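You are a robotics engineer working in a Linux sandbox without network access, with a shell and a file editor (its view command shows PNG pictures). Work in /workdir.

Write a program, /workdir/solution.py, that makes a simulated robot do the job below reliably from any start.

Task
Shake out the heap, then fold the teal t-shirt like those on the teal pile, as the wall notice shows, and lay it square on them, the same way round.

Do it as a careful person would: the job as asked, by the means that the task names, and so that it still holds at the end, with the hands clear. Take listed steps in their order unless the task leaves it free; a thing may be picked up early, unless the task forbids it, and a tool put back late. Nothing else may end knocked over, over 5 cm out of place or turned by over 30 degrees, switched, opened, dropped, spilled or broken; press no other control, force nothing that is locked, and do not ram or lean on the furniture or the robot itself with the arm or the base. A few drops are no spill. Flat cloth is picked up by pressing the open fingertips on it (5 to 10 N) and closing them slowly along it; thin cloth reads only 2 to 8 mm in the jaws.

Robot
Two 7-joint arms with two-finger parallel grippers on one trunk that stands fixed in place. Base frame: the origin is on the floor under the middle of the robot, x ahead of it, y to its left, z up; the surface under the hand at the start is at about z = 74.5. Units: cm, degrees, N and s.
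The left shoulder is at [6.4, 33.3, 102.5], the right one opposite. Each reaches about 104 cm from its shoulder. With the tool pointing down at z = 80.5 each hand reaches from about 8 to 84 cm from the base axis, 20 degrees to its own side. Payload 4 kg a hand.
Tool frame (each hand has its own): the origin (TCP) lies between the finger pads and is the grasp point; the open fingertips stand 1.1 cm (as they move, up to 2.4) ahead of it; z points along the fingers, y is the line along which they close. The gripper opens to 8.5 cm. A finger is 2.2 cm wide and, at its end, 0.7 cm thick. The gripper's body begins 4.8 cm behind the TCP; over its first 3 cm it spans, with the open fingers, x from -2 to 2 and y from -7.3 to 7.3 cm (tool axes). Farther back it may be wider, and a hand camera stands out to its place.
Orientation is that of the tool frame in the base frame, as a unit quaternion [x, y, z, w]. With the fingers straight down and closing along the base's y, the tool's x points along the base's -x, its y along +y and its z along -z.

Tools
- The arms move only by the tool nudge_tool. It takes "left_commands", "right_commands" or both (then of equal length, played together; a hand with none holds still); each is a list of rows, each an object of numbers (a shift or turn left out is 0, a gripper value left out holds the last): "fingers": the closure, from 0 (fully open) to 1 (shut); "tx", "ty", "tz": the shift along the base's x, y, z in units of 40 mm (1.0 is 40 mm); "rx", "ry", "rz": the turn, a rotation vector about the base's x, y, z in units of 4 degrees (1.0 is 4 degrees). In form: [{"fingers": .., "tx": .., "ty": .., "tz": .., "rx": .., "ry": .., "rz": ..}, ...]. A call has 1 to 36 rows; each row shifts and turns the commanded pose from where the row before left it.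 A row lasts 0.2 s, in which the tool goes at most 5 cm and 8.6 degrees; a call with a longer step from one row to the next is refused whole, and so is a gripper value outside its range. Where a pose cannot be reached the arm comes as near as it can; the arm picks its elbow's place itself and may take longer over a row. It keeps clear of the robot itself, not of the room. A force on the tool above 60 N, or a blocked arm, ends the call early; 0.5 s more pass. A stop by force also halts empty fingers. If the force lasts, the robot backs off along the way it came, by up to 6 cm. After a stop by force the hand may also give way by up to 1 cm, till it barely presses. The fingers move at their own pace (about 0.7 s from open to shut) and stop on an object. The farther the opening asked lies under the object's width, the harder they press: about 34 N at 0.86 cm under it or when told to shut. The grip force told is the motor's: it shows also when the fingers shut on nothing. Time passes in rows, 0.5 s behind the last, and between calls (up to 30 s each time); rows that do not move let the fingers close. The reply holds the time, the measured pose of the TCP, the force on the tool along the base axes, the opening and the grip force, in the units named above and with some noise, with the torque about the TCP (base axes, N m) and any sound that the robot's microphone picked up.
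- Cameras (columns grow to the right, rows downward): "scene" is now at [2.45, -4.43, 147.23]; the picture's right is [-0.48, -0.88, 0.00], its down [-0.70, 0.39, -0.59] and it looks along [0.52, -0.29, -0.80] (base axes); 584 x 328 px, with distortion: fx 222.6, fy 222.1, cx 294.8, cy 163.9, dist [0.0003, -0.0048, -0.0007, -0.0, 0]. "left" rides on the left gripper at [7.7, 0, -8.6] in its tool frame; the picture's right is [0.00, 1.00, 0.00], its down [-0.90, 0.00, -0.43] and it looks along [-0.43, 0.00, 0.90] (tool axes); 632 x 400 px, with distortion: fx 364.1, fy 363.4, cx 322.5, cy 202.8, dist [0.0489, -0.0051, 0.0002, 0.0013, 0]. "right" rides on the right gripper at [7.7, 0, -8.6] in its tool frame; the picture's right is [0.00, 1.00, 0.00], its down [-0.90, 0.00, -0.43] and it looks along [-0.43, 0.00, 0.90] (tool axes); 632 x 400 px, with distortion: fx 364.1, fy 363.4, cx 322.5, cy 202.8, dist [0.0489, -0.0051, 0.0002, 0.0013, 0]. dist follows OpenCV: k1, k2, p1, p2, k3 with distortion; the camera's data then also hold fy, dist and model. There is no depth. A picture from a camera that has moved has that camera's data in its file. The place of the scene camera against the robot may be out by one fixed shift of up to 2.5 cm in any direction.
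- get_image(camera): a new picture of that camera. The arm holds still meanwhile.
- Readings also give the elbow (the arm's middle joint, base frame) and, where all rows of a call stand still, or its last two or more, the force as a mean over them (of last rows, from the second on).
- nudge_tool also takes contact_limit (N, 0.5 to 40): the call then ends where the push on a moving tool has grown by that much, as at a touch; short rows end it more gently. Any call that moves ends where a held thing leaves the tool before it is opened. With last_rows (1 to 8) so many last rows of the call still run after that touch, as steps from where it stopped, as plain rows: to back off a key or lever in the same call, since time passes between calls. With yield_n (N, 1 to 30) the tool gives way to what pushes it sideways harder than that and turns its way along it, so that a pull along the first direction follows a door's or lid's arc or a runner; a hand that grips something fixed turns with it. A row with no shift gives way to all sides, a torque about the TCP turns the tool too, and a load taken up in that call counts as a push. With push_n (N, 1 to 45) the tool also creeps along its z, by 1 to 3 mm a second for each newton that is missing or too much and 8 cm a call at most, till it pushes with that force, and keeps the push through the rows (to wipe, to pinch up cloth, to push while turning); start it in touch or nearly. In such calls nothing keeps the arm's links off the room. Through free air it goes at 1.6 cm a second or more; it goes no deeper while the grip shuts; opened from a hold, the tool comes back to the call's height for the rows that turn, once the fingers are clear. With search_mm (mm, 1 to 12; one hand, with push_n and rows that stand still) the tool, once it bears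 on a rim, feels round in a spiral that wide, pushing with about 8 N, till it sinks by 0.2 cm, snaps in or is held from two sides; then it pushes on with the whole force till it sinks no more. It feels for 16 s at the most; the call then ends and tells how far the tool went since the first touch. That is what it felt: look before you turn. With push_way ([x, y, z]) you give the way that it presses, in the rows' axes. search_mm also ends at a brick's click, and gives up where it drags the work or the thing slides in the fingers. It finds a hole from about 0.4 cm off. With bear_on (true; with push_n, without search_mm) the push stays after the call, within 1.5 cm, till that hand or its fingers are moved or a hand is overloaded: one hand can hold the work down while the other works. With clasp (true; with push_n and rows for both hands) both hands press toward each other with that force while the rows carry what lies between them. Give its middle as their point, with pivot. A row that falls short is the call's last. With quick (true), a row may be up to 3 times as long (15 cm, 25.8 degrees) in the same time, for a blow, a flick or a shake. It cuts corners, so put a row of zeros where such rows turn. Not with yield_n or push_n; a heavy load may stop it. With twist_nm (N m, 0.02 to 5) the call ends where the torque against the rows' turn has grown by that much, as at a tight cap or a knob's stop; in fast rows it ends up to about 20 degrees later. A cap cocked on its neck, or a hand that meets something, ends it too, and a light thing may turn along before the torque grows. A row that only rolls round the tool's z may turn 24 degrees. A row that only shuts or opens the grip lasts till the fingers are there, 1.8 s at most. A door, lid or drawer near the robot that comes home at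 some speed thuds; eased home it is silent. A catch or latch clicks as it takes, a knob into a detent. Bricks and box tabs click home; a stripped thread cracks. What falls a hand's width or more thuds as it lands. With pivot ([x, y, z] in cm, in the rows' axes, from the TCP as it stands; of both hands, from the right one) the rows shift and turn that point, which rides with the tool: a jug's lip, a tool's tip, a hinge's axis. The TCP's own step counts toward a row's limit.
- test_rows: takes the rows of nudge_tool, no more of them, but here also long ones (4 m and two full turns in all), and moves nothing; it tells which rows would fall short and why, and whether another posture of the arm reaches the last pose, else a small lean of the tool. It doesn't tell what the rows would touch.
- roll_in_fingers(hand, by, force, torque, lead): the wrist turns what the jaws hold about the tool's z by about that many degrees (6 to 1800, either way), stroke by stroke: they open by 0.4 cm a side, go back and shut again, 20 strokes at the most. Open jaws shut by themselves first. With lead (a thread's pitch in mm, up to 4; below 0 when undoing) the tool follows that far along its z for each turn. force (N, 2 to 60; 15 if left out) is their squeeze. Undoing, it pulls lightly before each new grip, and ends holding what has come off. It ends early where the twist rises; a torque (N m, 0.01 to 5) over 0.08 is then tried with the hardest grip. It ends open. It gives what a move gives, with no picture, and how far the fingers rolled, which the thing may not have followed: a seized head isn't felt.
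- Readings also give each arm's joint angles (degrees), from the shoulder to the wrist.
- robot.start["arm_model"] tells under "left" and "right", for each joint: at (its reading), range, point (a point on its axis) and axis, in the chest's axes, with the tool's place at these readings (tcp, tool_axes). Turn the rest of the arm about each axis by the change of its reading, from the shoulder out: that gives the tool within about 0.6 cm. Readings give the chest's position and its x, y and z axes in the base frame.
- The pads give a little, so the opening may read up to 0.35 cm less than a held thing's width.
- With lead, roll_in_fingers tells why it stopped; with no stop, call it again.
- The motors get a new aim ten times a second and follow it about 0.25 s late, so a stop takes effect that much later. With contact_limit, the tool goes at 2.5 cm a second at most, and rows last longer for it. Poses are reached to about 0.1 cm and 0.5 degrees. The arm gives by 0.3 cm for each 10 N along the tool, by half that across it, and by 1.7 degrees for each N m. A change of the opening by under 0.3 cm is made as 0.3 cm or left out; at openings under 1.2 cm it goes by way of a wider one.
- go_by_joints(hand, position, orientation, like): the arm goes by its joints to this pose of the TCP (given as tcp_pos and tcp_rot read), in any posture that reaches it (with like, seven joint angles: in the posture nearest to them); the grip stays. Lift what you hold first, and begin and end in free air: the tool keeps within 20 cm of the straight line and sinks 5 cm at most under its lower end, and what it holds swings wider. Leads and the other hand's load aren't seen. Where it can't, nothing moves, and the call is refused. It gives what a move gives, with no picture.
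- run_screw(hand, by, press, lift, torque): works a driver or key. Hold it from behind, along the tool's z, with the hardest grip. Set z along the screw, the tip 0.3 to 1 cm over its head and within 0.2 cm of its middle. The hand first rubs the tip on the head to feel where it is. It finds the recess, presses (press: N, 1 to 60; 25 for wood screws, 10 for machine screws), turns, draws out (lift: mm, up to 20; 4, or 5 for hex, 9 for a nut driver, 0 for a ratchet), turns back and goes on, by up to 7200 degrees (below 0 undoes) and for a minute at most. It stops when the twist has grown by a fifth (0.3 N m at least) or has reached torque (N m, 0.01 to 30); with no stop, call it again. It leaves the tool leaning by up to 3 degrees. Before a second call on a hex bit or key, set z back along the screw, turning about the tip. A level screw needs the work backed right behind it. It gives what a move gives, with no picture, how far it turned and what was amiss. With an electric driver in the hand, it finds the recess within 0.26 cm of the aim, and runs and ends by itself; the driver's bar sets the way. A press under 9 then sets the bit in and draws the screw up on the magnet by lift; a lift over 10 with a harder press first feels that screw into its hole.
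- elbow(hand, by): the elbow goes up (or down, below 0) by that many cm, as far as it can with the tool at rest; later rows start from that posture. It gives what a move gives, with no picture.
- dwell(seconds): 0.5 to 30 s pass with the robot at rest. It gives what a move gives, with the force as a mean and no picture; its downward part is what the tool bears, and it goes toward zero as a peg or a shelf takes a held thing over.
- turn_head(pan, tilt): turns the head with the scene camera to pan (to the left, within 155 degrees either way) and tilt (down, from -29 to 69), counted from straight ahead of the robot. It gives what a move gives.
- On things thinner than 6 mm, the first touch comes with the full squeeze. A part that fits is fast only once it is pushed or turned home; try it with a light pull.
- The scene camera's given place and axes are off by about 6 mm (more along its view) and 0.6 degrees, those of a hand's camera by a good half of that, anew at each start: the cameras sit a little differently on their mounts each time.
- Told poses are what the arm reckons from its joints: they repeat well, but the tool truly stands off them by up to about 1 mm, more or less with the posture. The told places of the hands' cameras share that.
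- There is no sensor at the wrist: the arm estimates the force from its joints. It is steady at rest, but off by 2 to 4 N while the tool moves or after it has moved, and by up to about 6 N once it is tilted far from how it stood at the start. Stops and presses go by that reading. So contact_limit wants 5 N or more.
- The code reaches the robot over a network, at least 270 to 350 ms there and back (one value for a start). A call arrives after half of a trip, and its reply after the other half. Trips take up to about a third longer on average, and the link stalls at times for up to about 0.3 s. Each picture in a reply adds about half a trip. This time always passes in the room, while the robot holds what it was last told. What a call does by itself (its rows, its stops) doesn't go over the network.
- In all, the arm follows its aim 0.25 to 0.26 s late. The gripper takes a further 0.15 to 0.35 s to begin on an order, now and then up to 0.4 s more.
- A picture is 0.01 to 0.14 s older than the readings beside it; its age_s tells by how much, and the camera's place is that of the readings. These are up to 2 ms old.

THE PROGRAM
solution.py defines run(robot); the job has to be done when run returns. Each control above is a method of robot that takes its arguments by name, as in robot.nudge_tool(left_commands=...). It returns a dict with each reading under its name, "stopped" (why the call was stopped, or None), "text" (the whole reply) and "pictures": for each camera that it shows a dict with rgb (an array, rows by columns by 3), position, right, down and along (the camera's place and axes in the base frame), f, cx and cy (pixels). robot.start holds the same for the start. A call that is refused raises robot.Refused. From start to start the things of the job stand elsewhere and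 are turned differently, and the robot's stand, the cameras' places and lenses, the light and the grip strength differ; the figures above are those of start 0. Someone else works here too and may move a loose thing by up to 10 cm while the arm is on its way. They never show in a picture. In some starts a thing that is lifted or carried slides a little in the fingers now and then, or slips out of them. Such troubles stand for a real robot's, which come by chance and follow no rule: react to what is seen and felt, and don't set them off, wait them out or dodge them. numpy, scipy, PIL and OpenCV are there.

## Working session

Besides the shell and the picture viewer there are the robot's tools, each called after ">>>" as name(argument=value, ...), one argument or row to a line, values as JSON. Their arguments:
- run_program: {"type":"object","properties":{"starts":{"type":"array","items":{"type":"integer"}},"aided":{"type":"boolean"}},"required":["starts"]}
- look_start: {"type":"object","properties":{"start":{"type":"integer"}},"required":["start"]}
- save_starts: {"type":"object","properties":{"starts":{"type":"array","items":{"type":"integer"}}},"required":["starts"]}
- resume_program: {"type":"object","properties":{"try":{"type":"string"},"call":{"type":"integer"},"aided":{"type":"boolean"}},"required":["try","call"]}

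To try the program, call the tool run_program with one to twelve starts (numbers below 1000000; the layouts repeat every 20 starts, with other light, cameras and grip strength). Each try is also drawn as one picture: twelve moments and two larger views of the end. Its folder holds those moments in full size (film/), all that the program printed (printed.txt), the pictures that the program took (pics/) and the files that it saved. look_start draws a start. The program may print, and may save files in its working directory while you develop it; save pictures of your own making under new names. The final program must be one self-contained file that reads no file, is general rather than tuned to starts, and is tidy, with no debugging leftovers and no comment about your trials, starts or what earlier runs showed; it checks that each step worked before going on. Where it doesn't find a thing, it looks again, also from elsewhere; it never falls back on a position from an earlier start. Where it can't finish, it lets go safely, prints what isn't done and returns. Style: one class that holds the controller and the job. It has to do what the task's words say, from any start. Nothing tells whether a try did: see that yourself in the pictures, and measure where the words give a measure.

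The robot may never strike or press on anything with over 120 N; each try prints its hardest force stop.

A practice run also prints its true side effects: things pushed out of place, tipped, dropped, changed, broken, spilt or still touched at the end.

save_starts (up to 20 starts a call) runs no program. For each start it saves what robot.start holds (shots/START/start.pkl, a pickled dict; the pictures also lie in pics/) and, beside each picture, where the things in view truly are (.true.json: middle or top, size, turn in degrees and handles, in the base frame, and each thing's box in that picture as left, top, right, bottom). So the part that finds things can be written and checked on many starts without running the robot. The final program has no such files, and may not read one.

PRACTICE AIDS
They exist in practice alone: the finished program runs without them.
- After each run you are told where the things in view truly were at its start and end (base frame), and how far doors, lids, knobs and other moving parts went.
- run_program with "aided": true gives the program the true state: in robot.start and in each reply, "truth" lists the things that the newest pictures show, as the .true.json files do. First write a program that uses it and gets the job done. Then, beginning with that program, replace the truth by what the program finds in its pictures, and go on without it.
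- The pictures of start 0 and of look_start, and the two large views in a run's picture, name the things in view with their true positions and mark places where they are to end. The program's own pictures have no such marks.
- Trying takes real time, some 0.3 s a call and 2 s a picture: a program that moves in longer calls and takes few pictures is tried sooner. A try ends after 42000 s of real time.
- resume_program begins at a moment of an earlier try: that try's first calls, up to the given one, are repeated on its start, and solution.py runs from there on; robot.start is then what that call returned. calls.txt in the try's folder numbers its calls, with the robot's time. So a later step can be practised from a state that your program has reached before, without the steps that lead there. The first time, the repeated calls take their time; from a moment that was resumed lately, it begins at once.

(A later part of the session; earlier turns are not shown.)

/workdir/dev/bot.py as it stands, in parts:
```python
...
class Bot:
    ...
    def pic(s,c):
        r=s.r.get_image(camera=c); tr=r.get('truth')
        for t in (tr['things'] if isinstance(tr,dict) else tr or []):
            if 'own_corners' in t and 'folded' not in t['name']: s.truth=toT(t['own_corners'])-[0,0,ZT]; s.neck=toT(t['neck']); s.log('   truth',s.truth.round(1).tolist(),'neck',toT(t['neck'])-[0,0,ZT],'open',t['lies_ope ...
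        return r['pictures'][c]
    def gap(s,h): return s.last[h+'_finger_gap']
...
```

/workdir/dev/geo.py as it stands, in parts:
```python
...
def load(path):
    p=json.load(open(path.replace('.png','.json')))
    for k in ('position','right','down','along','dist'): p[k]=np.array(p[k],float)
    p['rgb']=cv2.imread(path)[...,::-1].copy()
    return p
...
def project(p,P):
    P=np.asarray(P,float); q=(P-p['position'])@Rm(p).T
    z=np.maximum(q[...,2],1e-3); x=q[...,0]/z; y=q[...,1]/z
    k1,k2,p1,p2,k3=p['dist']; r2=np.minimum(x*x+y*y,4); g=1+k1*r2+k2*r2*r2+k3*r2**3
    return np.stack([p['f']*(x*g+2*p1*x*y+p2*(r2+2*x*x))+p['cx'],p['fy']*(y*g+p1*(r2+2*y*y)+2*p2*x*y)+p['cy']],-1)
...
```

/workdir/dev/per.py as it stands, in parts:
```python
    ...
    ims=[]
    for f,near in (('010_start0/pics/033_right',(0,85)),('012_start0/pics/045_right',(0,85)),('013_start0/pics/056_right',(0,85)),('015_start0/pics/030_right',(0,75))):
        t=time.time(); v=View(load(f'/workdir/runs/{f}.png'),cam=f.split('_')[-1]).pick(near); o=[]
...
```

View /workdir/runs/022_start0/film.png

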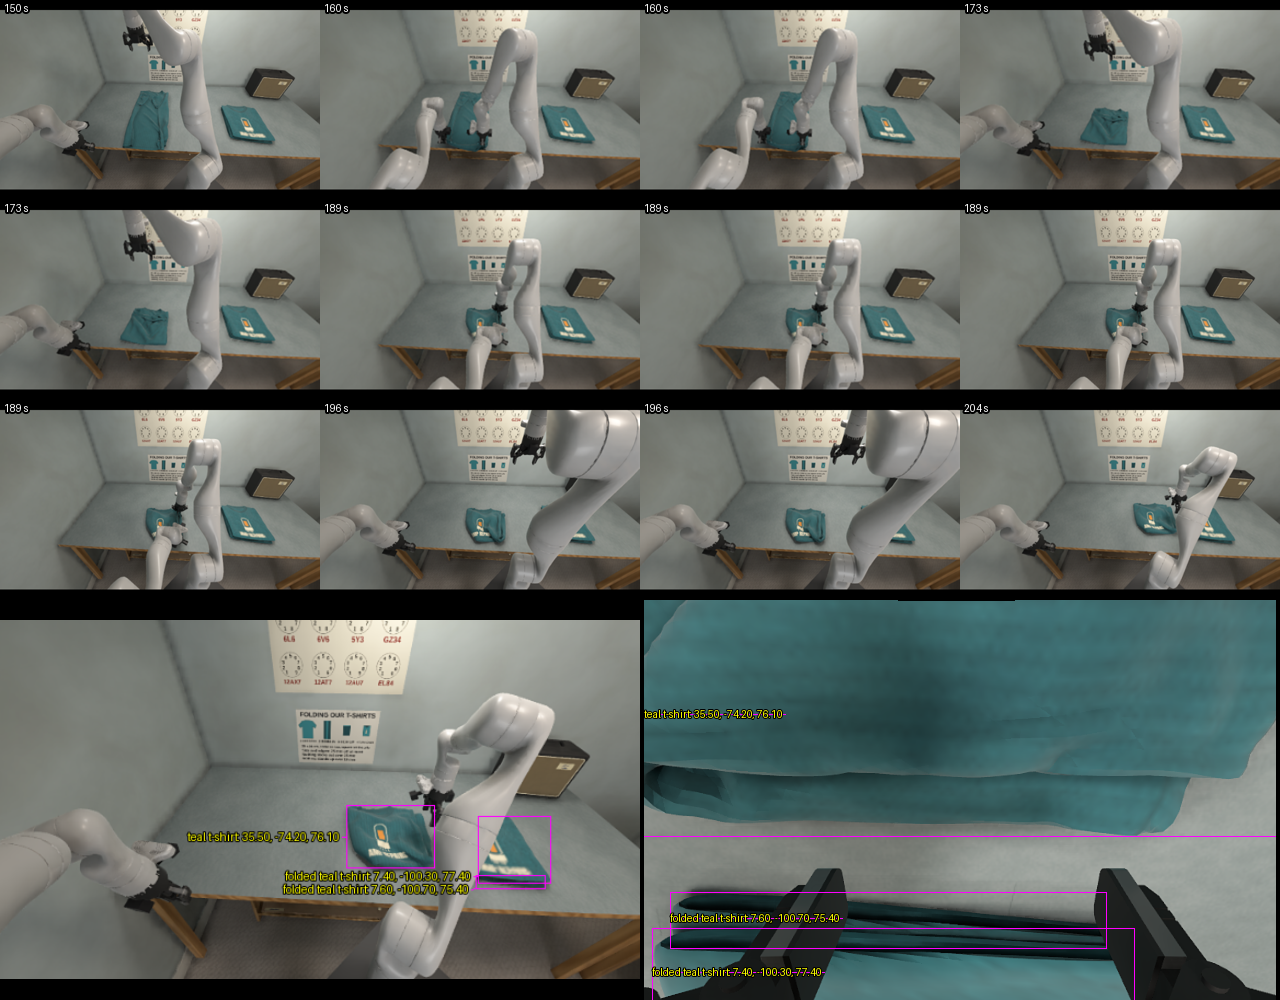

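```bash
cd /workdir; for s in 0 1 2 3; do grep -m2 folded runs/005_start$s/printed.txt | cut -c1-420; done; for s in 4 5 6 7 8 9 10 11; do echo -n "$s: "; grep folded runs/005_start$s/printed.txt | cut -c1-200 | sort -u | wc -l; done; for s in 0 1 2 3 4 5 6 7 8 9 10 11; do grep folded runs/005_start$s/printed.txt | sed 's/.*centre/centre/' | sed "s/'box.*//" | sort -u | cut -c1-140; echo; done
```

```text
   truth {'name': 'folded teal t-shirt', 'centre': [7.4, -100.3, 77.4], 'size': [28.6, 37.2, 2.0], 'yaw': -139.0, 'tilt': 0, 'foot_top_z': [76.5, 78.4]}
   truth {'name': 'folded teal t-shirt', 'centre': [7.6, -100.7, 75.4], 'size': [28.6, 37.2, 2.0], 'yaw': -142.0, 'tilt': 0, 'foot_top_z': [74.1, 76.7]}
   truth {'name': 'folded teal t-shirt', 'centre': [10.3, -100.8, 77.4], 'size': [28.6, 37.2, 2.0], 'yaw': -134.0, 'tilt': 0, 'foot_top_z': [76.5, 78.4]}
   truth {'name': 'folded teal t-shirt', 'centre': [11.0, -100.8, 75.4], 'size': [28.6, 37.2, 2.0], 'yaw': -136.0, 'tilt': 0, 'foot_top_z': [74.1, 76.7]}
   truth {'name': 'folded teal t-shirt', 'centre': [7.6, -100.8, 77.4], 'size': [28.6, 37.2, 2.0], 'yaw': -124.0, 'tilt': 0, 'foot_top_z': [76.5, 78.4]}
   truth {'name': 'folded teal t-shirt', 'centre': [8.6, -100.1, 75.4], 'size': [28.6, 37.2, 2.0], 'yaw': -127.0, 'tilt': 0, 'foot_top_z': [74.1, 76.7]}
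   truth {'name': 'folded teal t-shirt', 'centre': [12.8, -87.9, 77.4], 'size': [28.6, 37.2, 2.0], 'yaw': -135.0, 'tilt': 0, 'foot_top_z': [76.5, 78.4]}
   truth {'name': 'folded teal t-shirt', 'centre': [13.4, -88.1, 75.4], 'size': [28.6, 37.2, 2.0], 'yaw': -138.0, 'tilt': 0, 'foot_top_z': [74.1, 76.7]}
4: 2
5: 2
6: 2
7: 2
8: 2
9: 2
10: 2
11: 2
centre': [7.4, -100.3, 77.4], 'size': [28.6, 37.2, 2.0], 'yaw': -139.0, 'tilt': 0, 'foot_top_z': [76.5, 78.4]}
centre': [7.6, -100.7, 75.4], 'size': [28.6, 37.2, 2.0], 'yaw': -142.0, 'tilt': 0, 'foot_top_z': [74.1, 76.7]}

centre': [10.3, -100.8, 77.4], 'size': [28.6, 37.2, 2.0], 'yaw': -134.0, 'tilt': 0, 'foot_top_z': [76.5, 78.4]}
centre': [11.0, -100.8, 75.4], 'size': [28.6, 37.2, 2.0], 'yaw': -136.0, 'tilt': 0, 'foot_top_z': [74.1, 76.7]}

centre': [7.6, -100.8, 77.4], 'size': [28.6, 37.2, 2.0], 'yaw': -124.0, 'tilt': 0, 'foot_top_z': [76.5, 78.4]}
centre': [8.6, -100.1, 75.4], 'size': [28.6, 37.2, 2.0], 'yaw': -127.0, 'tilt': 0, 'foot_top_z': [74.1, 76.7]}

centre': [12.6, -88.1, 77.4], 'size': [28.6, 37.2, 2.0], 'yaw': -136.0, 'tilt': 0, 'foot_top_z': [76.4, 78.4]}
centre': [12.6, -88.1, 77.4], 'size': [28.6, 37.2, 2.0], 'yaw': -136.0, 'tilt': 0, 'foot_top_z': [76.5, 78.4]}
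centre': [12.8, -87.9, 77.4], 'size': [28.6, 37.2, 2.0], 'yaw': -135.0, 'tilt': 0, 'foot_top_z': [76.5, 78.4]}
centre': [13.2, -88.3, 75.4], 'size': [28.6, 37.2, 2.0], 'yaw': -138.0, 'tilt': 0, 'foot_top_z': [74.1, 76.7]}
centre': [13.4, -88.1, 75.4], 'size': [28.6, 37.2, 2.0], 'yaw': -138.0, 'tilt': 0, 'foot_top_z': [74.1, 76.7]}

centre': [8.8, -98.0, 77.4], 'size': [28.6, 37.2, 2.0], 'yaw': -148.0, 'tilt': 0, 'foot_top_z': [76.5, 78.4]}
centre': [9.5, -97.8, 75.4], 'size': [28.6, 37.2, 2.0], 'yaw': -151.0, 'tilt': 0, 'foot_top_z': [74.1, 76.7]}

centre': [15.2, -102.7, 77.4], 'size': [28.6, 37.2, 2.0], 'yaw': -127.0, 'tilt': 0, 'foot_top_z': [76.5, 78.4]}
centre': [16.3, -102.1, 75.4], 'size': [28.6, 37.2, 2.0], 'yaw': -130.0, 'tilt': 0, 'foot_top_z': [74.1, 76.7]}

centre': [20.9, -97.9, 77.4], 'size': [28.6, 37.2, 2.0], 'yaw': -125.0, 'tilt': 0, 'foot_top_z': [76.5, 78.4]}
centre': [21.9, -97.2, 75.4], 'size': [28.6, 37.2, 2.0], 'yaw': -128.0, 'tilt': 0, 'foot_top_z': [74.1, 76.7]}

centre': [12.2, -105.5, 77.4], 'size': [28.6, 37.2, 2.0], 'yaw': -125.0, 'tilt': 0, 'foot_top_z': [76.5, 78.4]}
centre': [13.2, -104.7, 75.4], 'size': [28.6, 37.2, 2.0], 'yaw': -128.0, 'tilt': 0, 'foot_top_z': [74.1, 76.7]}

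centre': [9.1, -100.2, 77.4], 'size': [28.6, 37.2, 2.0], 'yaw': -134.0, 'tilt': 0, 'foot_top_z': [76.5, 78.4]}
centre': [9.8, -100.3, 75.4], 'size': [28.6, 37.2, 2.0], 'yaw': -137.0, 'tilt': 0, 'foot_top_z': [74.1, 76.7]}

centre': [14.8, -102.1, 77.4], 'size': [28.6, 37.2, 2.0], 'yaw': -123.0, 'tilt': 0, 'foot_top_z': [76.5, 78.4]}
centre': [15.6, -101.4, 75.4], 'size': [28.6, 37.2, 2.0], 'yaw': -126.0, 'tilt': 0, 'foot_top_z': [74.1, 76.7]}

centre': [8.6, -101.5, 77.4], 'size': [28.6, 37.2, 2.0], 'yaw': -120.0, 'tilt': 0, 'foot_top_z': [76.5, 78.4]}
centre': [9.2, -101.0, 75.4], 'size': [28.6, 37.2, 2.0], 'yaw': -123.0, 'tilt': 0, 'foot_top_z': [74.1, 76.7]}

centre': [6.9, -102.4, 77.4], 'size': [28.6, 37.2, 2.0], 'yaw': -120.0, 'tilt': 0, 'foot_top_z': [76.5, 78.4]}
centre': [7.4, -102.0, 75.4], 'size': [28.6, 37.2, 2.0], 'yaw': -122.0, 'tilt': 0, 'foot_top_z': [74.1, 76.7]}
```

```bash
cd /workdir
cat dev/kin.py; for r in 005_start0 009_start0 010_start0 015_start0 017_start0; do echo "=== $r"; cat runs/$r/solution.py; done
```

```text
import numpy as np, pickle
from scipy.spatial.transform import Rotation as Rot
V=np.array([.70711,-.70711,0]);U=np.array([-.70711,-.70711,0]);Z=np.array([0,0,1.])
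def T(u,v,z): return U*u+V*v+Z*z
def toT(p): p=np.asarray(p,float); return np.stack([p@U,p@V,p[...,2]],-1)
def frame(z,x):
    z=np.array(z,float); z/=np.linalg.norm(z); x=np.array(x,float); x=x-z*(x@z); x/=np.linalg.norm(x)
    return np.array([x,np.cross(z,x),z]).T
def tool(az,tilt,roll=0):
    """fingers lean by tilt toward table azimuth az (0 = +u, 90 = +v); camera on top"""
    a,t=np.radians([az,tilt]); h=U*np.cos(a)+V*np.sin(a)
    R=frame(h*np.sin(t)-Z*np.cos(t),h*np.cos(t)+Z*np.sin(t))
    return R@Rot.from_rotvec([0,0,np.radians(roll)]).as_matrix()
def rod(a,t):
    K=np.array([[0,-a[2],a[1]],[a[2],0,-a[0]],[-a[1],a[0],0]]); return np.eye(3)+np.sin(t)*K+(1-np.cos(t))*K@K
class Arm:
    def __init__(s,start,h):
        m=start['arm_model'][h]; c=np.array(start['chest position'])
        s.q0=np.array(m['at']); s.lim=np.array(m['range']); s.P=np.array(m['point'])+c; s.A=np.array(m['axis']); s.A/=np.linalg.norm(s.A,axis=1)[:,None]
        s.tcp=np.array(m['tcp'])+c; s.R=np.array(m['tool_axes']).T; s.sh=s.P[1]
    def fk(s,q):
        R=np.eye(3); t=np.zeros(3); P=[];A=[]
        for p,a,d in zip(s.P,s.A,np.radians(q-s.q0)):
            P.append(R@p+t); A.append(R@a); r=rod(a,d); t=t+R@(p-r@p); R=R@r
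        return R@s.tcp+t,R@s.R,np.array(P),np.array(A)
    def ik(s,p,R,q,n=60,up=0.5):
        q=np.array(q,float)
        for i in range(n):
            p1,R1,P,A=s.fk(q)
            e=np.r_[p-p1,30*Rot.from_matrix(R@R1.T).as_rotvec()]
            J=np.r_[np.cross(A,p1-P).T,30*A.T]
            Ji=J.T@np.linalg.inv(J@J.T+4*np.eye(6))
            g=np.zeros(7); g[:3]=np.cross(A[:3],P[3]-P[:3])[:,2]*0.01*up*(i<n-10)
            d=Ji@e+g-Ji@(J@g); d*=min(1,.3/np.abs(d).max())
            q=np.clip(q+np.degrees(d),s.lim[:,0],s.lim[:,1])
        p1,R1,P,A=s.fk(q)
        return q,np.linalg.norm(p-p1),np.degrees(np.linalg.norm(Rot.from_matrix(R@R1.T).as_rotvec())),P
def links(arm,q):
    p,R,P,_=arm.fk(q); s=np.linspace(0,1,12)[:,None]
    return np.vstack([P[1]+(P[3]-P[1])*s,P[3]+(P[5]-P[3])*s,P[5]+(p-R[:,2]*5-P[5])*s])
def clearance(arms,ql,qr):
    a,b=links(arms['left'],ql),links(arms['right'],qr); d=np.linalg.norm(a[:,None]-b,axis=2); i,j=np.unravel_index(d.argmin(),d.shape)
    return round(float(d.min()),1),round(i/12,1),round(j/12,1)
=== 005_start0
import sys; sys.path.insert(0,'/workdir/dev')
from lib import *
def pinch(c,h,pt,close,variant):
    P=pose(h,pt[0],pt[1],ZT+12); P[4]=lean(h,[pt[0],pt[1],ZT+2]); P[5]=roll_for(P[3],P[4],close)
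    c.move(**{h:P},grip=0.1,step=4.8,turn=8,tag='hover')
    c.pic(h)
    t=np.radians(P[4]); R=tool(*P[3:])
    low=lambda adv,gap: adv*np.cos(t)+1.1*abs(R[2,0])+(gap/2+.7)*abs(R[2,1])
    if variant==0:
        c.move(**{h:[[pt[0],pt[1],ZT+5],[pt[0],pt[1],ZT+low(1.5,7.6)+.2]]},step=3,tag='down')
        n=6; f=np.linspace(.2,1,n); P0=c.P[h]
        tr=[P0+np.array([0,0,low(min(2.4,1.5+1.6*x),8.5*(1-x))-low(1.5,7.6)-.3,0,0,0]) for x in f]
        c.play({h:tr+[tr[-1]+np.array([0,0,.02*k,0,0,0]) for k in (1,2,3)]},{h:list(f)+[1]*3},tag='close')
    else:
        c.move(**{h:[[pt[0],pt[1],ZT+5],[pt[0],pt[1],ZT+low(1.5,7.6)+.6]]},step=3,tag='down')
        c.last=c.r.nudge_tool(**{h+'_commands':[{'fingers':f} for f in (.1,.1,.1,.3,.5,.7,.9,1,1)]},push_n=7,push_way=[0,0,-1]); c.state('push close'); c.P[h][:3]=toT(c.last[h+'_tcp_pos'])
def shake(c,h,variant):
    P=c.P[h]; tr=[]
    for k in range(3):
        for d in ((-9,-9,0,0) if variant==0 else (1,1,-1,-1)):
            tr.append(P+(np.array([0,0,d,0,0,0]) if variant==0 else np.array([3.6*d,4.8*d,0,0,0,0])))
    c.play({h:tr+[P]},quick=True,tag='shake')
def main(robot):
    guard(45,8); n=start_no()
    c=Ctl(robot); h='right'
    c.head(-42,38)
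    c.move(left=pose('left',-40,22,105),right=pose('right',45,70,110),step=4.8,turn=8)
    P=shirt_pts(c.pic('scene'))
    d=[(1,-.3),(-1,-.6),(0,-1),(1,-1)][n%4]
    for k in range(3):
        pt=tip(P,d); print('tip',pt,'area',len(P)/9)
        pinch(c,h,pt,np.degrees(np.arctan2(d[1],d[0]))+90,n%2)
        c.move(right=[pose(h,pt[0],pt[1],95),pose(h,-35,72,125,40),pose(h,-40,72,168,90)],step=4.8,turn=8,tag='lift')
        shake(c,h,(n//2)%2)
        c.pic('scene')
        c.move(right=[pose(h,-15,72,135,45),pose(h,15,72,103,10),pose(h,42,72,80,0)],step=4.8,turn=8,tag='lay')
        c.pic('scene')
        c.grip(h,0); c.move(right=pose(h,45,70,105),step=4.8,tag='up')
        P=shirt_pts(c.pic('scene')); d=(-1,0)
def run(robot):
    try: main(robot)
    except Late: print('late')
=== 009_start0
import sys; sys.path.insert(0,'/workdir/dev')
from ix import *
def job(c):
    P=shirt_pts(c.pic('scene')); p=tip(P,(-1,0),3); c.log('tail',p)
    S=stance(L,p,90,6.5,w=.3); c.log(S)
    c.go(left=[up(S,16),up(S,9)],gap={L:6.5},step=8,turn=13).play('hover',quick=True); c.pic(L)
def run(robot): main(robot,job)
=== 010_start0
import sys; sys.path.insert(0,'/workdir/dev')
from ix import *
def job(c):
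    S=stance(L,(-18,73.5),0,6.5); c.log(S)
    c.go(left=[up(S,4),up(S,-.1)],step=2.5).hold().close({L:6.5}).go(left=up(S,4)).play('pinch'); c.pic(L)
    c.go(left=[[-20,64,100,0,40,0],[-25,54,136,0,60,0]],right=[[20,82,105,0,20,0],[-18,102,136,0,60,0]]).hold(3).play('lift'); c.pic('scene')
    c.go(left=[[-17,54,124,0,50],[19,54,86,0,40],[27,54,79,0,40]],right=[[-10,102,124,0,50],[26,102,86,0,20],[34,102,79,0,20]]).play('lay')
    c.fingers({R:5}).go(right=[34,100,92]).look(0,76,132).play('look'); c.pic(R); c.pic('scene')
def run(robot): main(robot,job)
=== 015_start0
import sys; sys.path.insert(0,'/workdir/dev')
from ix import *
def job(c):
    if c.last['t']>100 or os.environ.get('DRY_B'): return folds(c)
    c.go(left=[[-25,72,100,0,50,0],[-36,77,126,0,88,0]],right=[[35,82,102,15,30,0],[32,90,128,35,70,0]]).hold(2).play('lift'); c.pic('scene')
    c.go(left=[[-36,75,112,0,70],[-36,52,86,0,20],[-36,46,80,0,10]],right=[[32,84,113,25,45],[32,60,86,5,0],[32,54,80,0,0]]).play('lay')
    c.fingers({R:5}).go(right=[28,58,95]).look(0,74,130).play('look'); c.pic(R)
def folds(c):
    S={L:stance(L,(-44.5,58),90,4.5),R:stance(R,(-3,54),90,4.5)}; c.log(S)
    pinch(c,S,via={L:[[-46,50,92]],R:[[-5,65,110,0,0,0]]})
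    E={L:same(S[L],(-45.3,72),L),R:same(S[R],(-4.5,80.5),R)}; c.log(E)
    c.go(left=arc(S[L],E[L],5.5),right=arc(S[R],E[R],10),step=3.5).play('near'); c.pic('scene')
    c.fingers({L:3.5,R:3.5}).go(left=[up(E[L],6),[-50,45,95,0,20]],right=[up(E[R],6),[-8,84,100,-10,35,0]]).play('up'); c.pic(R); c.pic('scene')
    for a,b,h in (((-7,103.5),(-6,88),6),((-41,100.5),(-40.3,86.7),5.5)):
        S=stance(R,a,90,4.5); E=same(S,b,R); c.log(S,E); pinch(c,{R:S})
        c.go(right=arc(S,E,h),step=3.5).play('far'); c.pic(R)
        c.fingers({R:3.5}).go(right=up(E,7))
    c.look(-14,70,125).play('look'); c.pic(R); c.pic('scene')
def run(robot): main(robot,job)
=== 017_start0
import sys; sys.path.insert(0,'/workdir/dev')
from bot import *
def job(c):
    q=[-24.5,29,-47.6]
    for k in range(3):
        g=place(q,np.array([-26.6+.5*k,54.-.7*k])); S=stance(R,g,q[2]+15,tilt=(35,20,0)[k],w=.5); c.log(g,S)
        c.pinch({R:S},gap=4.5+k,via={R:[] if k else [[-2,80,30,80,30,0]]}); c.pic(R); c.go(right=up(S,3)).play('pinch'); c.pic(R)
        if c.gap(R)>.15: break
    else: return
    c.go(left=[[-33,50,22,80,40,0],[-33,53,58,85,55,0]],right=[[-14,96,26,85,55,0],[-34,103,63,115,80,0]]).hold(2).play('lift'); c.pic('scene')
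    F=np.array([-3.5,52.5,-11.]); a,b=place(F,np.array([[19.5,3],[24.2,52.9]])); c.log(a,b)
    c.go(left=[[-24,52.5,52,80,50,0],[a[0]-9,a[1]+.5,7,70,30,0],[*a,2.2,68,30,0]],right=[[-23,102.7,58,110,70,0],[b[0]-10,b[1]+1,9,85,25,0],[*b,2.2,80,22,0]]).play('lay')
    c.pic('scene'); c.pic(L); c.pic(R)
    a,b=place(F,np.array([[29.2-19.5,3],[29.2-24.2,52.9]]))
    EL=np.r_[a,2.2,72,30,0]; ER=np.r_[b,2.2,82,22,0]
    c.go(left=arc(c.P[L],EL,2.5),right=arc(c.P[R],ER,6.5),step=3.5).creep({L:3.5,R:3.5},4,(-.15,0,.1)).go(left=up(c.P[L],7),right=up(c.P[R],7))
    c.go(left=[[-8,50,16,72,25],[-28,42,20,80,15]],right=[[8,92,30,90,28],[-8,80,55,90,28,0]],gap={R:8.5}).play('fold'); c.pic(R); c.pic('scene')
def run(robot): main(robot,job)
```

```bash
cd /workdir/dev; for r in 005_start0 005_start1 005_start3 009_start0 010_start0 015_start0 017_start0 019_start0; do echo $r $(ls ../runs/$r/pics/*.png | xargs -n1 basename | sed 's/.png//'); done; cat ../runs/015_start0/log.txt | cut -c1-220; cat ../runs/017_start0/log.txt | cut -c1-220;  cat ../runs/019_start0/log.txt | cut -c1-220; cat mont.py
```

```text
005_start0 000_left 000_right 000_scene 004_scene 006_right 015_scene
005_start1 000_left 000_right 000_scene 004_scene 007_right 015_scene
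005_start3 000_left 000_right 000_scene 004_scene 006_right 014_scene 017_scene 021_scene
009_start0 019_scene 021_left
010_start0 022_left 025_left 028_scene 033_right 034_scene
015_start0 024_left 026_scene 030_right
017_start0 033_right 036_right 039_scene 042_scene 043_left 044_right 047_right 048_scene
019_start0 054_right 057_scene 059_scene 060_left 063_right 069_right 070_scene
[62.4|0] start 12:02:01 L[-17.8  72.2  80. ] F[0 1 1] g0.55 q64,77,39,40,-52,26,15 R[41.8 72.1 80. ] F[ 1 -1  0] g0.79 q-66,42,11,94,-10,44,9
[66.3|128] lift(14) L[-36.   76.9 126. ] F[1 2 2] g0.60 q47,55,29,32,-59,15,36 R[ 31.9  90.  128. ] F[-8  1 -1] g0.84 q-97,19,-26,80,-62,51,83
   truth [[-36.2, 77.6, 125.6], [-3.4, 85.1, 99.2], [29.8, 90.7, 124.8], [-8.1, 85.5, 84.8]] neck [ 22.9  92.6 104.2] open 0.12 top 131.1
[70.4|256] lay(13) L[-35.9  46.   80. ] F[2 0 1] g0.65 q56,58,40,71,-42,55,26 R[32.  53.8 80. ] F[-2  0  0] g0.84 q-69,26,3,134,-2,21,3
[75.7|371] look(15) L[-36.   46.1  80. ] F[0 0 0] g0.55 q56,58,40,70,-42,55,26 R[  0.3  74.1 130. ] F[-2  0  1] g8.52 q-28,16,-20,47,20,97,-30
   truth [[-36.1, 45.9, 79.2], [-5.2, 72.4, 74.6], [34.2, 54.8, 76.0], [-9.4, 85.5, 74.6]] neck [23.8 73.3 74.7] open 0.52 top 80.9
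[75.7|0] start 12:51:05 L[-36.1  46.5   3.1] F[0 0 0] g0.55 q56,58,40,70,-42,55,26 R[ 0.3 75.1 53.3] F[-2  0  1] g8.52 q-28,16,-20,47,20,97,-30
[-2.6 85.1] [-2.2 85.6  0.6 57.2 35.   0. ]
[79.2|76] down(13) L[-36.1  46.5   3.1] F[0 1 0] g0.55 q56,58,40,70,-42,55,26 R[-2.3 85.7  0.7] F[-3 -1  9] g4.56 q-5,54,4,90,54,37,-115
   truth [[-36.1, 45.9, 4.7], [-5.2, 72.4, 0.1], [34.2, 54.8, 1.5], [-9.4, 85.5, 0.1]] neck [23.8 73.3  0.2] open 0.52 top 6.4
[82.0|138] pinch(6) L[-36.1  46.5   3.1] F[1 0 0] g0.55 q56,58,40,70,-42,55,26 R[-2.1 85.4  3.1] F[-2 -1  0] g0.29 q-6,50,3,90,52,39,-111
   truth [[-36.1, 45.9, 4.7], [-5.4, 72.5, 0.1], [34.2, 54.8, 1.5], [-7.6, 85.6, 0.1]] neck [23.3 73.4  0.2] open 0.51 top 6.4
[87.7|274] lift(17) L[-33.1  53.   57.9] F[-2  2  1] g0.53 q55,24,40,50,-41,61,29 R[-34.2 103.   63. ] F[-4  1 -1] g0.29 q-8,46,-17,27,52,30,-38
   truth [[-33.4, 51.6, 58.6], [-34.1, 50.1, 15.4], [-28.2, 100.8, 0.8], [-36.8, 104.6, 57.7]] neck [-35.  111.2  35.3] open 0.13 top 64.4
[16.2 51.7] [30.3 99.8]
[93.2|467] lay(19) L[16.3 51.7  2. ] F[0 2 1] g0.53 q91,69,34,50,-36,39,4 R[30.5 99.8  2.2] F[-1  0  0] g0.29 q-64,59,-23,69,34,36,-24
   truth [[15.8, 50.8, 3.4], [-15.9, 50.0, 0.2], [-24.8, 100.1, 0.1], [24.5, 100.8, 1.9]] neck [  5.2 111.2   0.2] open 0.78 top 4.7
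   truth [[15.8, 50.8, 3.4], [-15.9, 50.0, 0.2], [-24.8, 100.1, 0.1], [24.5, 100.8, 1.9]] neck [  5.2 111.2   0.2] open 0.78 top 4.7
   truth [[15.8, 50.8, 3.5], [-15.9, 50.0, 0.2], [-24.8, 100.1, 0.1], [24.5, 100.8, 1.9]] neck [  5.2 111.2   0.2] open 0.78 top 4.7
[101.2|666] fold(25) L[-28.1  42.   20.2] F[ 1  0 -1] g3.52 q64,36,37,78,-30,60,32 R[-8.1 79.9 55. ] F[-2  1  2] g8.47 q-16,29,-26,26,36,103,-34
   truth [[4.8, 52.8, 3.1], [-15.9, 50.0, 0.2], [-24.8, 100.1, 0.1], [17.3, 103.0, 1.0]] neck [  4.6 111.8   0.2] open 0.69 top 4.6
   truth [[4.8, 52.8, 3.1], [-15.9, 50.0, 0.2], [-24.8, 100.1, 0.1], [17.3, 103.0, 1.0]] neck [  4.6 111.8   0.2] open 0.69 top 4.6
[101.2|0] start 13:35:04 L[-28.1  42.   20.2] F[ 1  0 -1] g3.52 q64,36,37,78,-30,60,32 R[-8.1 79.9 55. ] F[-2  1  2] g8.47 q-16,29,-26,26,36,103,-34
{'left': array([-15.8,  52. ,   0.4,  90.1,  20. ,   0. ]), 'right': array([-21.4, 104. ,   0.7, 100.4,  40. ,   0. ])} 51.78895121832784
[105.2|34] down(15) L[-15.7  52.1   0.3] F[0 1 8] g4.56 q71,61,33,70,-40,39,14 R[-21.4 104.1   0.8] F[-3  0  6] g4.49 q-15,70,-9,51,50,28,-58
[107.8|111] pinch(6) L[-15.9  51.8   2.9] F[0 0 1] g0.29 q72,59,35,69,-38,43,13 R[-21.5 103.9   3.2] F[-2  1  0] g0.00 q-16,68,-12,51,50,32,-56
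[109.9|164] down(6) L[-15.9  51.8   2.9] F[0 0 1] g0.29 q72,59,35,69,-38,43,13 R[-21.4 104.2   0.5] F[-1  0  7] g6.04 q-15,71,-10,51,51,28,-59
[112.9|224] pinch(6) L[-15.9  51.8   2.9] F[0 0 1] g0.29 q72,59,35,69,-38,43,13 R[-21.2 103.8   3.1] F[-3  1  1] g0.43 q-16,68,-11,52,49,30,-56
   truth [[4.8, 52.8, 3.1], [-16.0, 50.1, 2.6], [-21.6, 101.5, 1.7], [16.0, 103.4, 1.1]] neck [  3.  112.1   0.2] open 0.68 top 5.4
[119.2|333] lift(20) L[16.9 54.1 58.8] F[-1  3  2] g0.29 q92,40,42,32,-28,47,0 R[ 35.7 101.7  66. ] F[-5  1  0] g0.43 q-83,26,-41,48,16,41,1
   truth [[15.3, 53.4, 13.1], [16.5, 53.2, 57.4], [34.9, 100.8, 63.7], [32.9, 103.0, 3.8]] neck [ 41.7 106.3  38.7] open 0.11 top 68.7
[125.9|458] lay(20) L[-30.9  52.2   3.7] F[0 1 1] g0.29 q57,56,31,71,-41,42,30 R[-34.9 103.8   4.6] F[-5  1  0] g0.43 q-7,74,-6,42,52,22,-57
   truth [[10.5, 47.7, -0.1], [-31.0, 50.5, 3.3], [-34.9, 101.9, 2.6], [25.7, 99.8, 1.3]] neck [ -8.6 113.1   0.2] open 0.9 top 7.0
   truth [[10.5, 47.7, -0.1], [-31.0, 50.5, 3.3], [-34.9, 101.9, 2.6], [25.7, 99.8, 1.3]] neck [ -8.6 113.1   0.2] open 0.9 top 7.0
[133.7|568] fold(24) L[-33.9  38.   16. ] F[0 2 0] g3.55 q59,34,36,90,-32,51,38 R[-3.8 77.6 52.8] F[-3  0  1] g8.52 q-23,24,-25,37,27,101,-33
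   truth [[10.5, 47.7, -0.1], [-20.0, 50.3, 1.7], [-16.6, 101.6, 1.5], [25.7, 99.8, 1.3]] neck [ -8.1 113.3   0.2] open 0.78 top 3.6
fit [-9.6 49.  -2.7] 0.7508545267359368
[ 9.3 49.6] [23.5 97.8]
{'left': array([ 9.4, 50.5,  0.3, 87.4, 14. ,  0. ]), 'right': array([23.5, 98.5,  0.4, 86.8, 20. ,  0. ])}
[138.6|589] down(16) L[ 9.4 50.6  0.2] F[0 0 5] g4.49 q84,76,38,30,-32,65,-20 R[23.6 98.7  0.4] F[-1 -1  7] g4.56 q-57,58,-18,72,28,33,-19
[141.5|647] pinch(6) L[ 9.3 50.4  1.3] F[0 0 0] g0.36 q85,75,40,31,-34,66,-18 R[23.5 98.3  1.5] F[-2  1  0] g0.29 q-58,57,-19,71,26,36,-17
[ 1.4 50.6  2.2 86.9  8.   0. ] [ -8.2 100.    2.8  87.3  20.    0. ]
[149.2|757] fold(29) L[-33.9  38.   16. ] F[-1  0  0] g3.48 q60,34,37,90,-32,51,38 R[-11.   77.6  52.9] F[-2  1  2] g8.52 q-9,28,-14,28,27,102,-36
   truth [[2.6, 48.2, 1.2], [-18.0, 50.2, 1.7], [-16.5, 101.5, 1.5], [-8.1, 101.0, 2.8]] neck [ -7.6 113.3   0.2] open 0.57 top 4.1
   truth [[2.6, 48.2, 1.2], [-18.0, 50.2, 1.7], [-16.5, 101.5, 1.5], [-8.1, 101.0, 2.8]] neck [ -7.6 113.3   0.2] open 0.57 top 4.1
import sys,glob,cv2,numpy as np,os
# usage: mont.py run cols scale [filter substrings]
run=glob.glob('/workdir/runs/'+sys.argv[1]+'*')[0]; cols=int(sys.argv[2]); sc=float(sys.argv[3]); f=sys.argv[4:]
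fs=sorted(glob.glob(run+'/pics/*.png'))
fs=[x for x in fs if (any(k in os.path.basename(x) for k in f) if f else not os.path.basename(x).startswith('000'))]
ims=[]
for x in fs:
    a=cv2.imread(x); b=np.zeros((400,632,3),np.uint8); b[:a.shape[0],:a.shape[1]]=a
    b=cv2.resize(b,None,fx=sc,fy=sc,interpolation=cv2.INTER_AREA if sc<1 else cv2.INTER_CUBIC); cv2.putText(b,os.path.basename(x)[:-4],(3,14),0,.5,(0,255,255),1); ims.append(b)
ims+=[ims[0]*0]*(-len(ims)%cols)
cv2.imwrite('/workdir/dev/o.png',np.vstack([np.hstack(ims[i:i+cols]) for i in range(0,len(ims),cols)])); print(len(fs))
```

```bash
cd /workdir/dev; python3 - <<'E'
from per import *
import pickle
ims=[]
for n in range(20):
    st=pickle.load(open(f'/workdir/shots/{n}/start.pkl','rb')); p=st['pictures']['right']; ps=st['pictures']['scene']
    for q in (p,ps):
        for k in ('position','right','down','along','dist'): q[k]=np.array(q[k],float)
    s=2.2; vv,uu=np.meshgrid(124-np.arange(int(88*s))/s,-72+np.arange(int(176*s))/s,indexing='ij'); P=uu[...,None]*U+vv[...,None]*V+ZT*Z
    a,b=[cv2.remap(q['rgb'][...,::-1].copy(),*project(q,P).astype(np.float32).transpose(2,0,1),cv2.INTER_LINEAR) for q in (ps,p)]
    m=(b.sum(2)>0)&(uu>-5)&(uu<45); a[m]=b[m]; a[int((124-48.6)*s),::4]=(0,255,255)
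    cv2.putText(a,f"{n} R{toT(st['right_tcp_pos']).round()} L{toT(st['left_tcp_pos']).round()}",(2,12),0,.38,(0,255,255),1); ims.append(a)
cv2.imwrite('o.png',np.vstack([np.hstack(ims[i:i+4]) for i in range(0,20,4)]))
print([k for k in st])
E
```

```text
['stopped', 'text', 't', 'left_tcp_pos', 'left_tcp_rot', 'left_ft_force', 'left_ft_torque', 'left_finger_gap', 'left_gripper_force', 'left_joint angles', 'left_elbow', 'right_tcp_pos', 'right_tcp_rot', 'right_ft_force', 'right_ft_torque', 'right_finger_gap', 'right_gripper_force', 'right_joint angles', 'right_elbow', 'chest position', 'chest axes', 'head pan, tilt', 'pictures', 'arm_model']
```

View /workdir/dev/o.png

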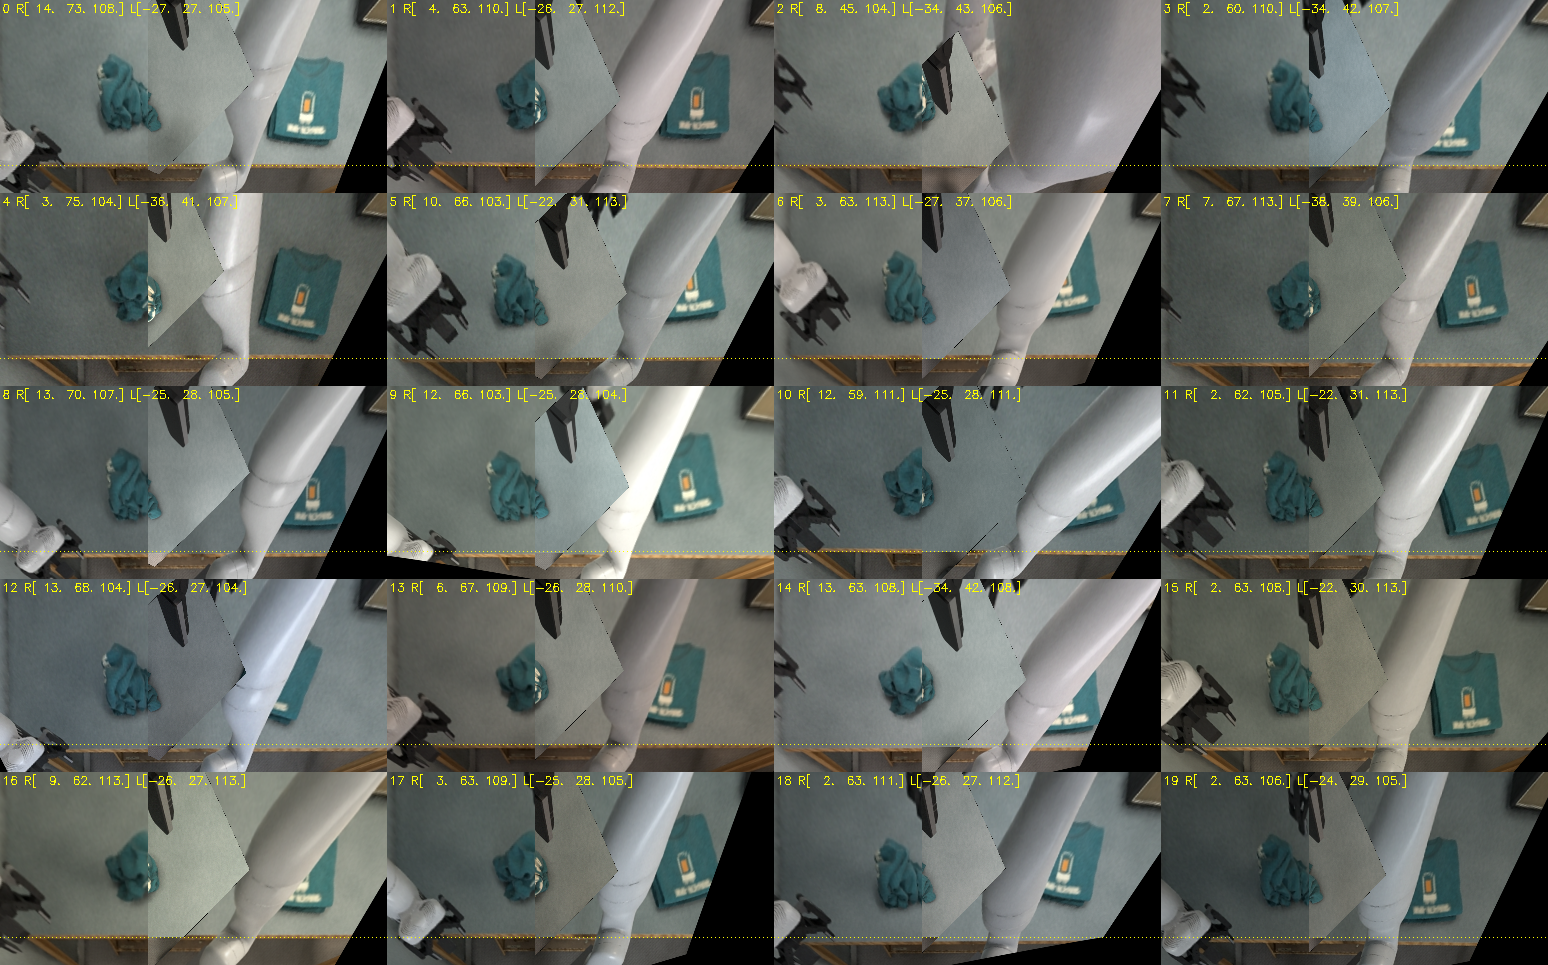

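```bash
cd /workdir/dev; python3 - <<'E'
import cv2,numpy as np
fs=['009_start0/pics/019_scene','015_start0/pics/030_right','017_start0/pics/039_scene','017_start0/pics/047_right','019_start0/pics/057_scene','019_start0/pics/059_scene','019_start0/pics/063_right','019_start0/pics/069_right']
ims=[]
for f in fs:
    a=cv2.imread('/workdir/runs/'+f+'.png'); b=np.zeros((400,632,3),np.uint8); b[:a.shape[0],:a.shape[1]]=a; b=np.clip(b*1.2,0,255).astype(np.uint8); cv2.putText(b,f[:3]+f[15:],(3,14),0,.5,(0,255,255),1); ims.append(b)
cv2.imwrite('o.png',np.vstack([np.hstack(ims[i:i+2]) for i in range(0,8,2)]))
E
```

```text
(no output)
```

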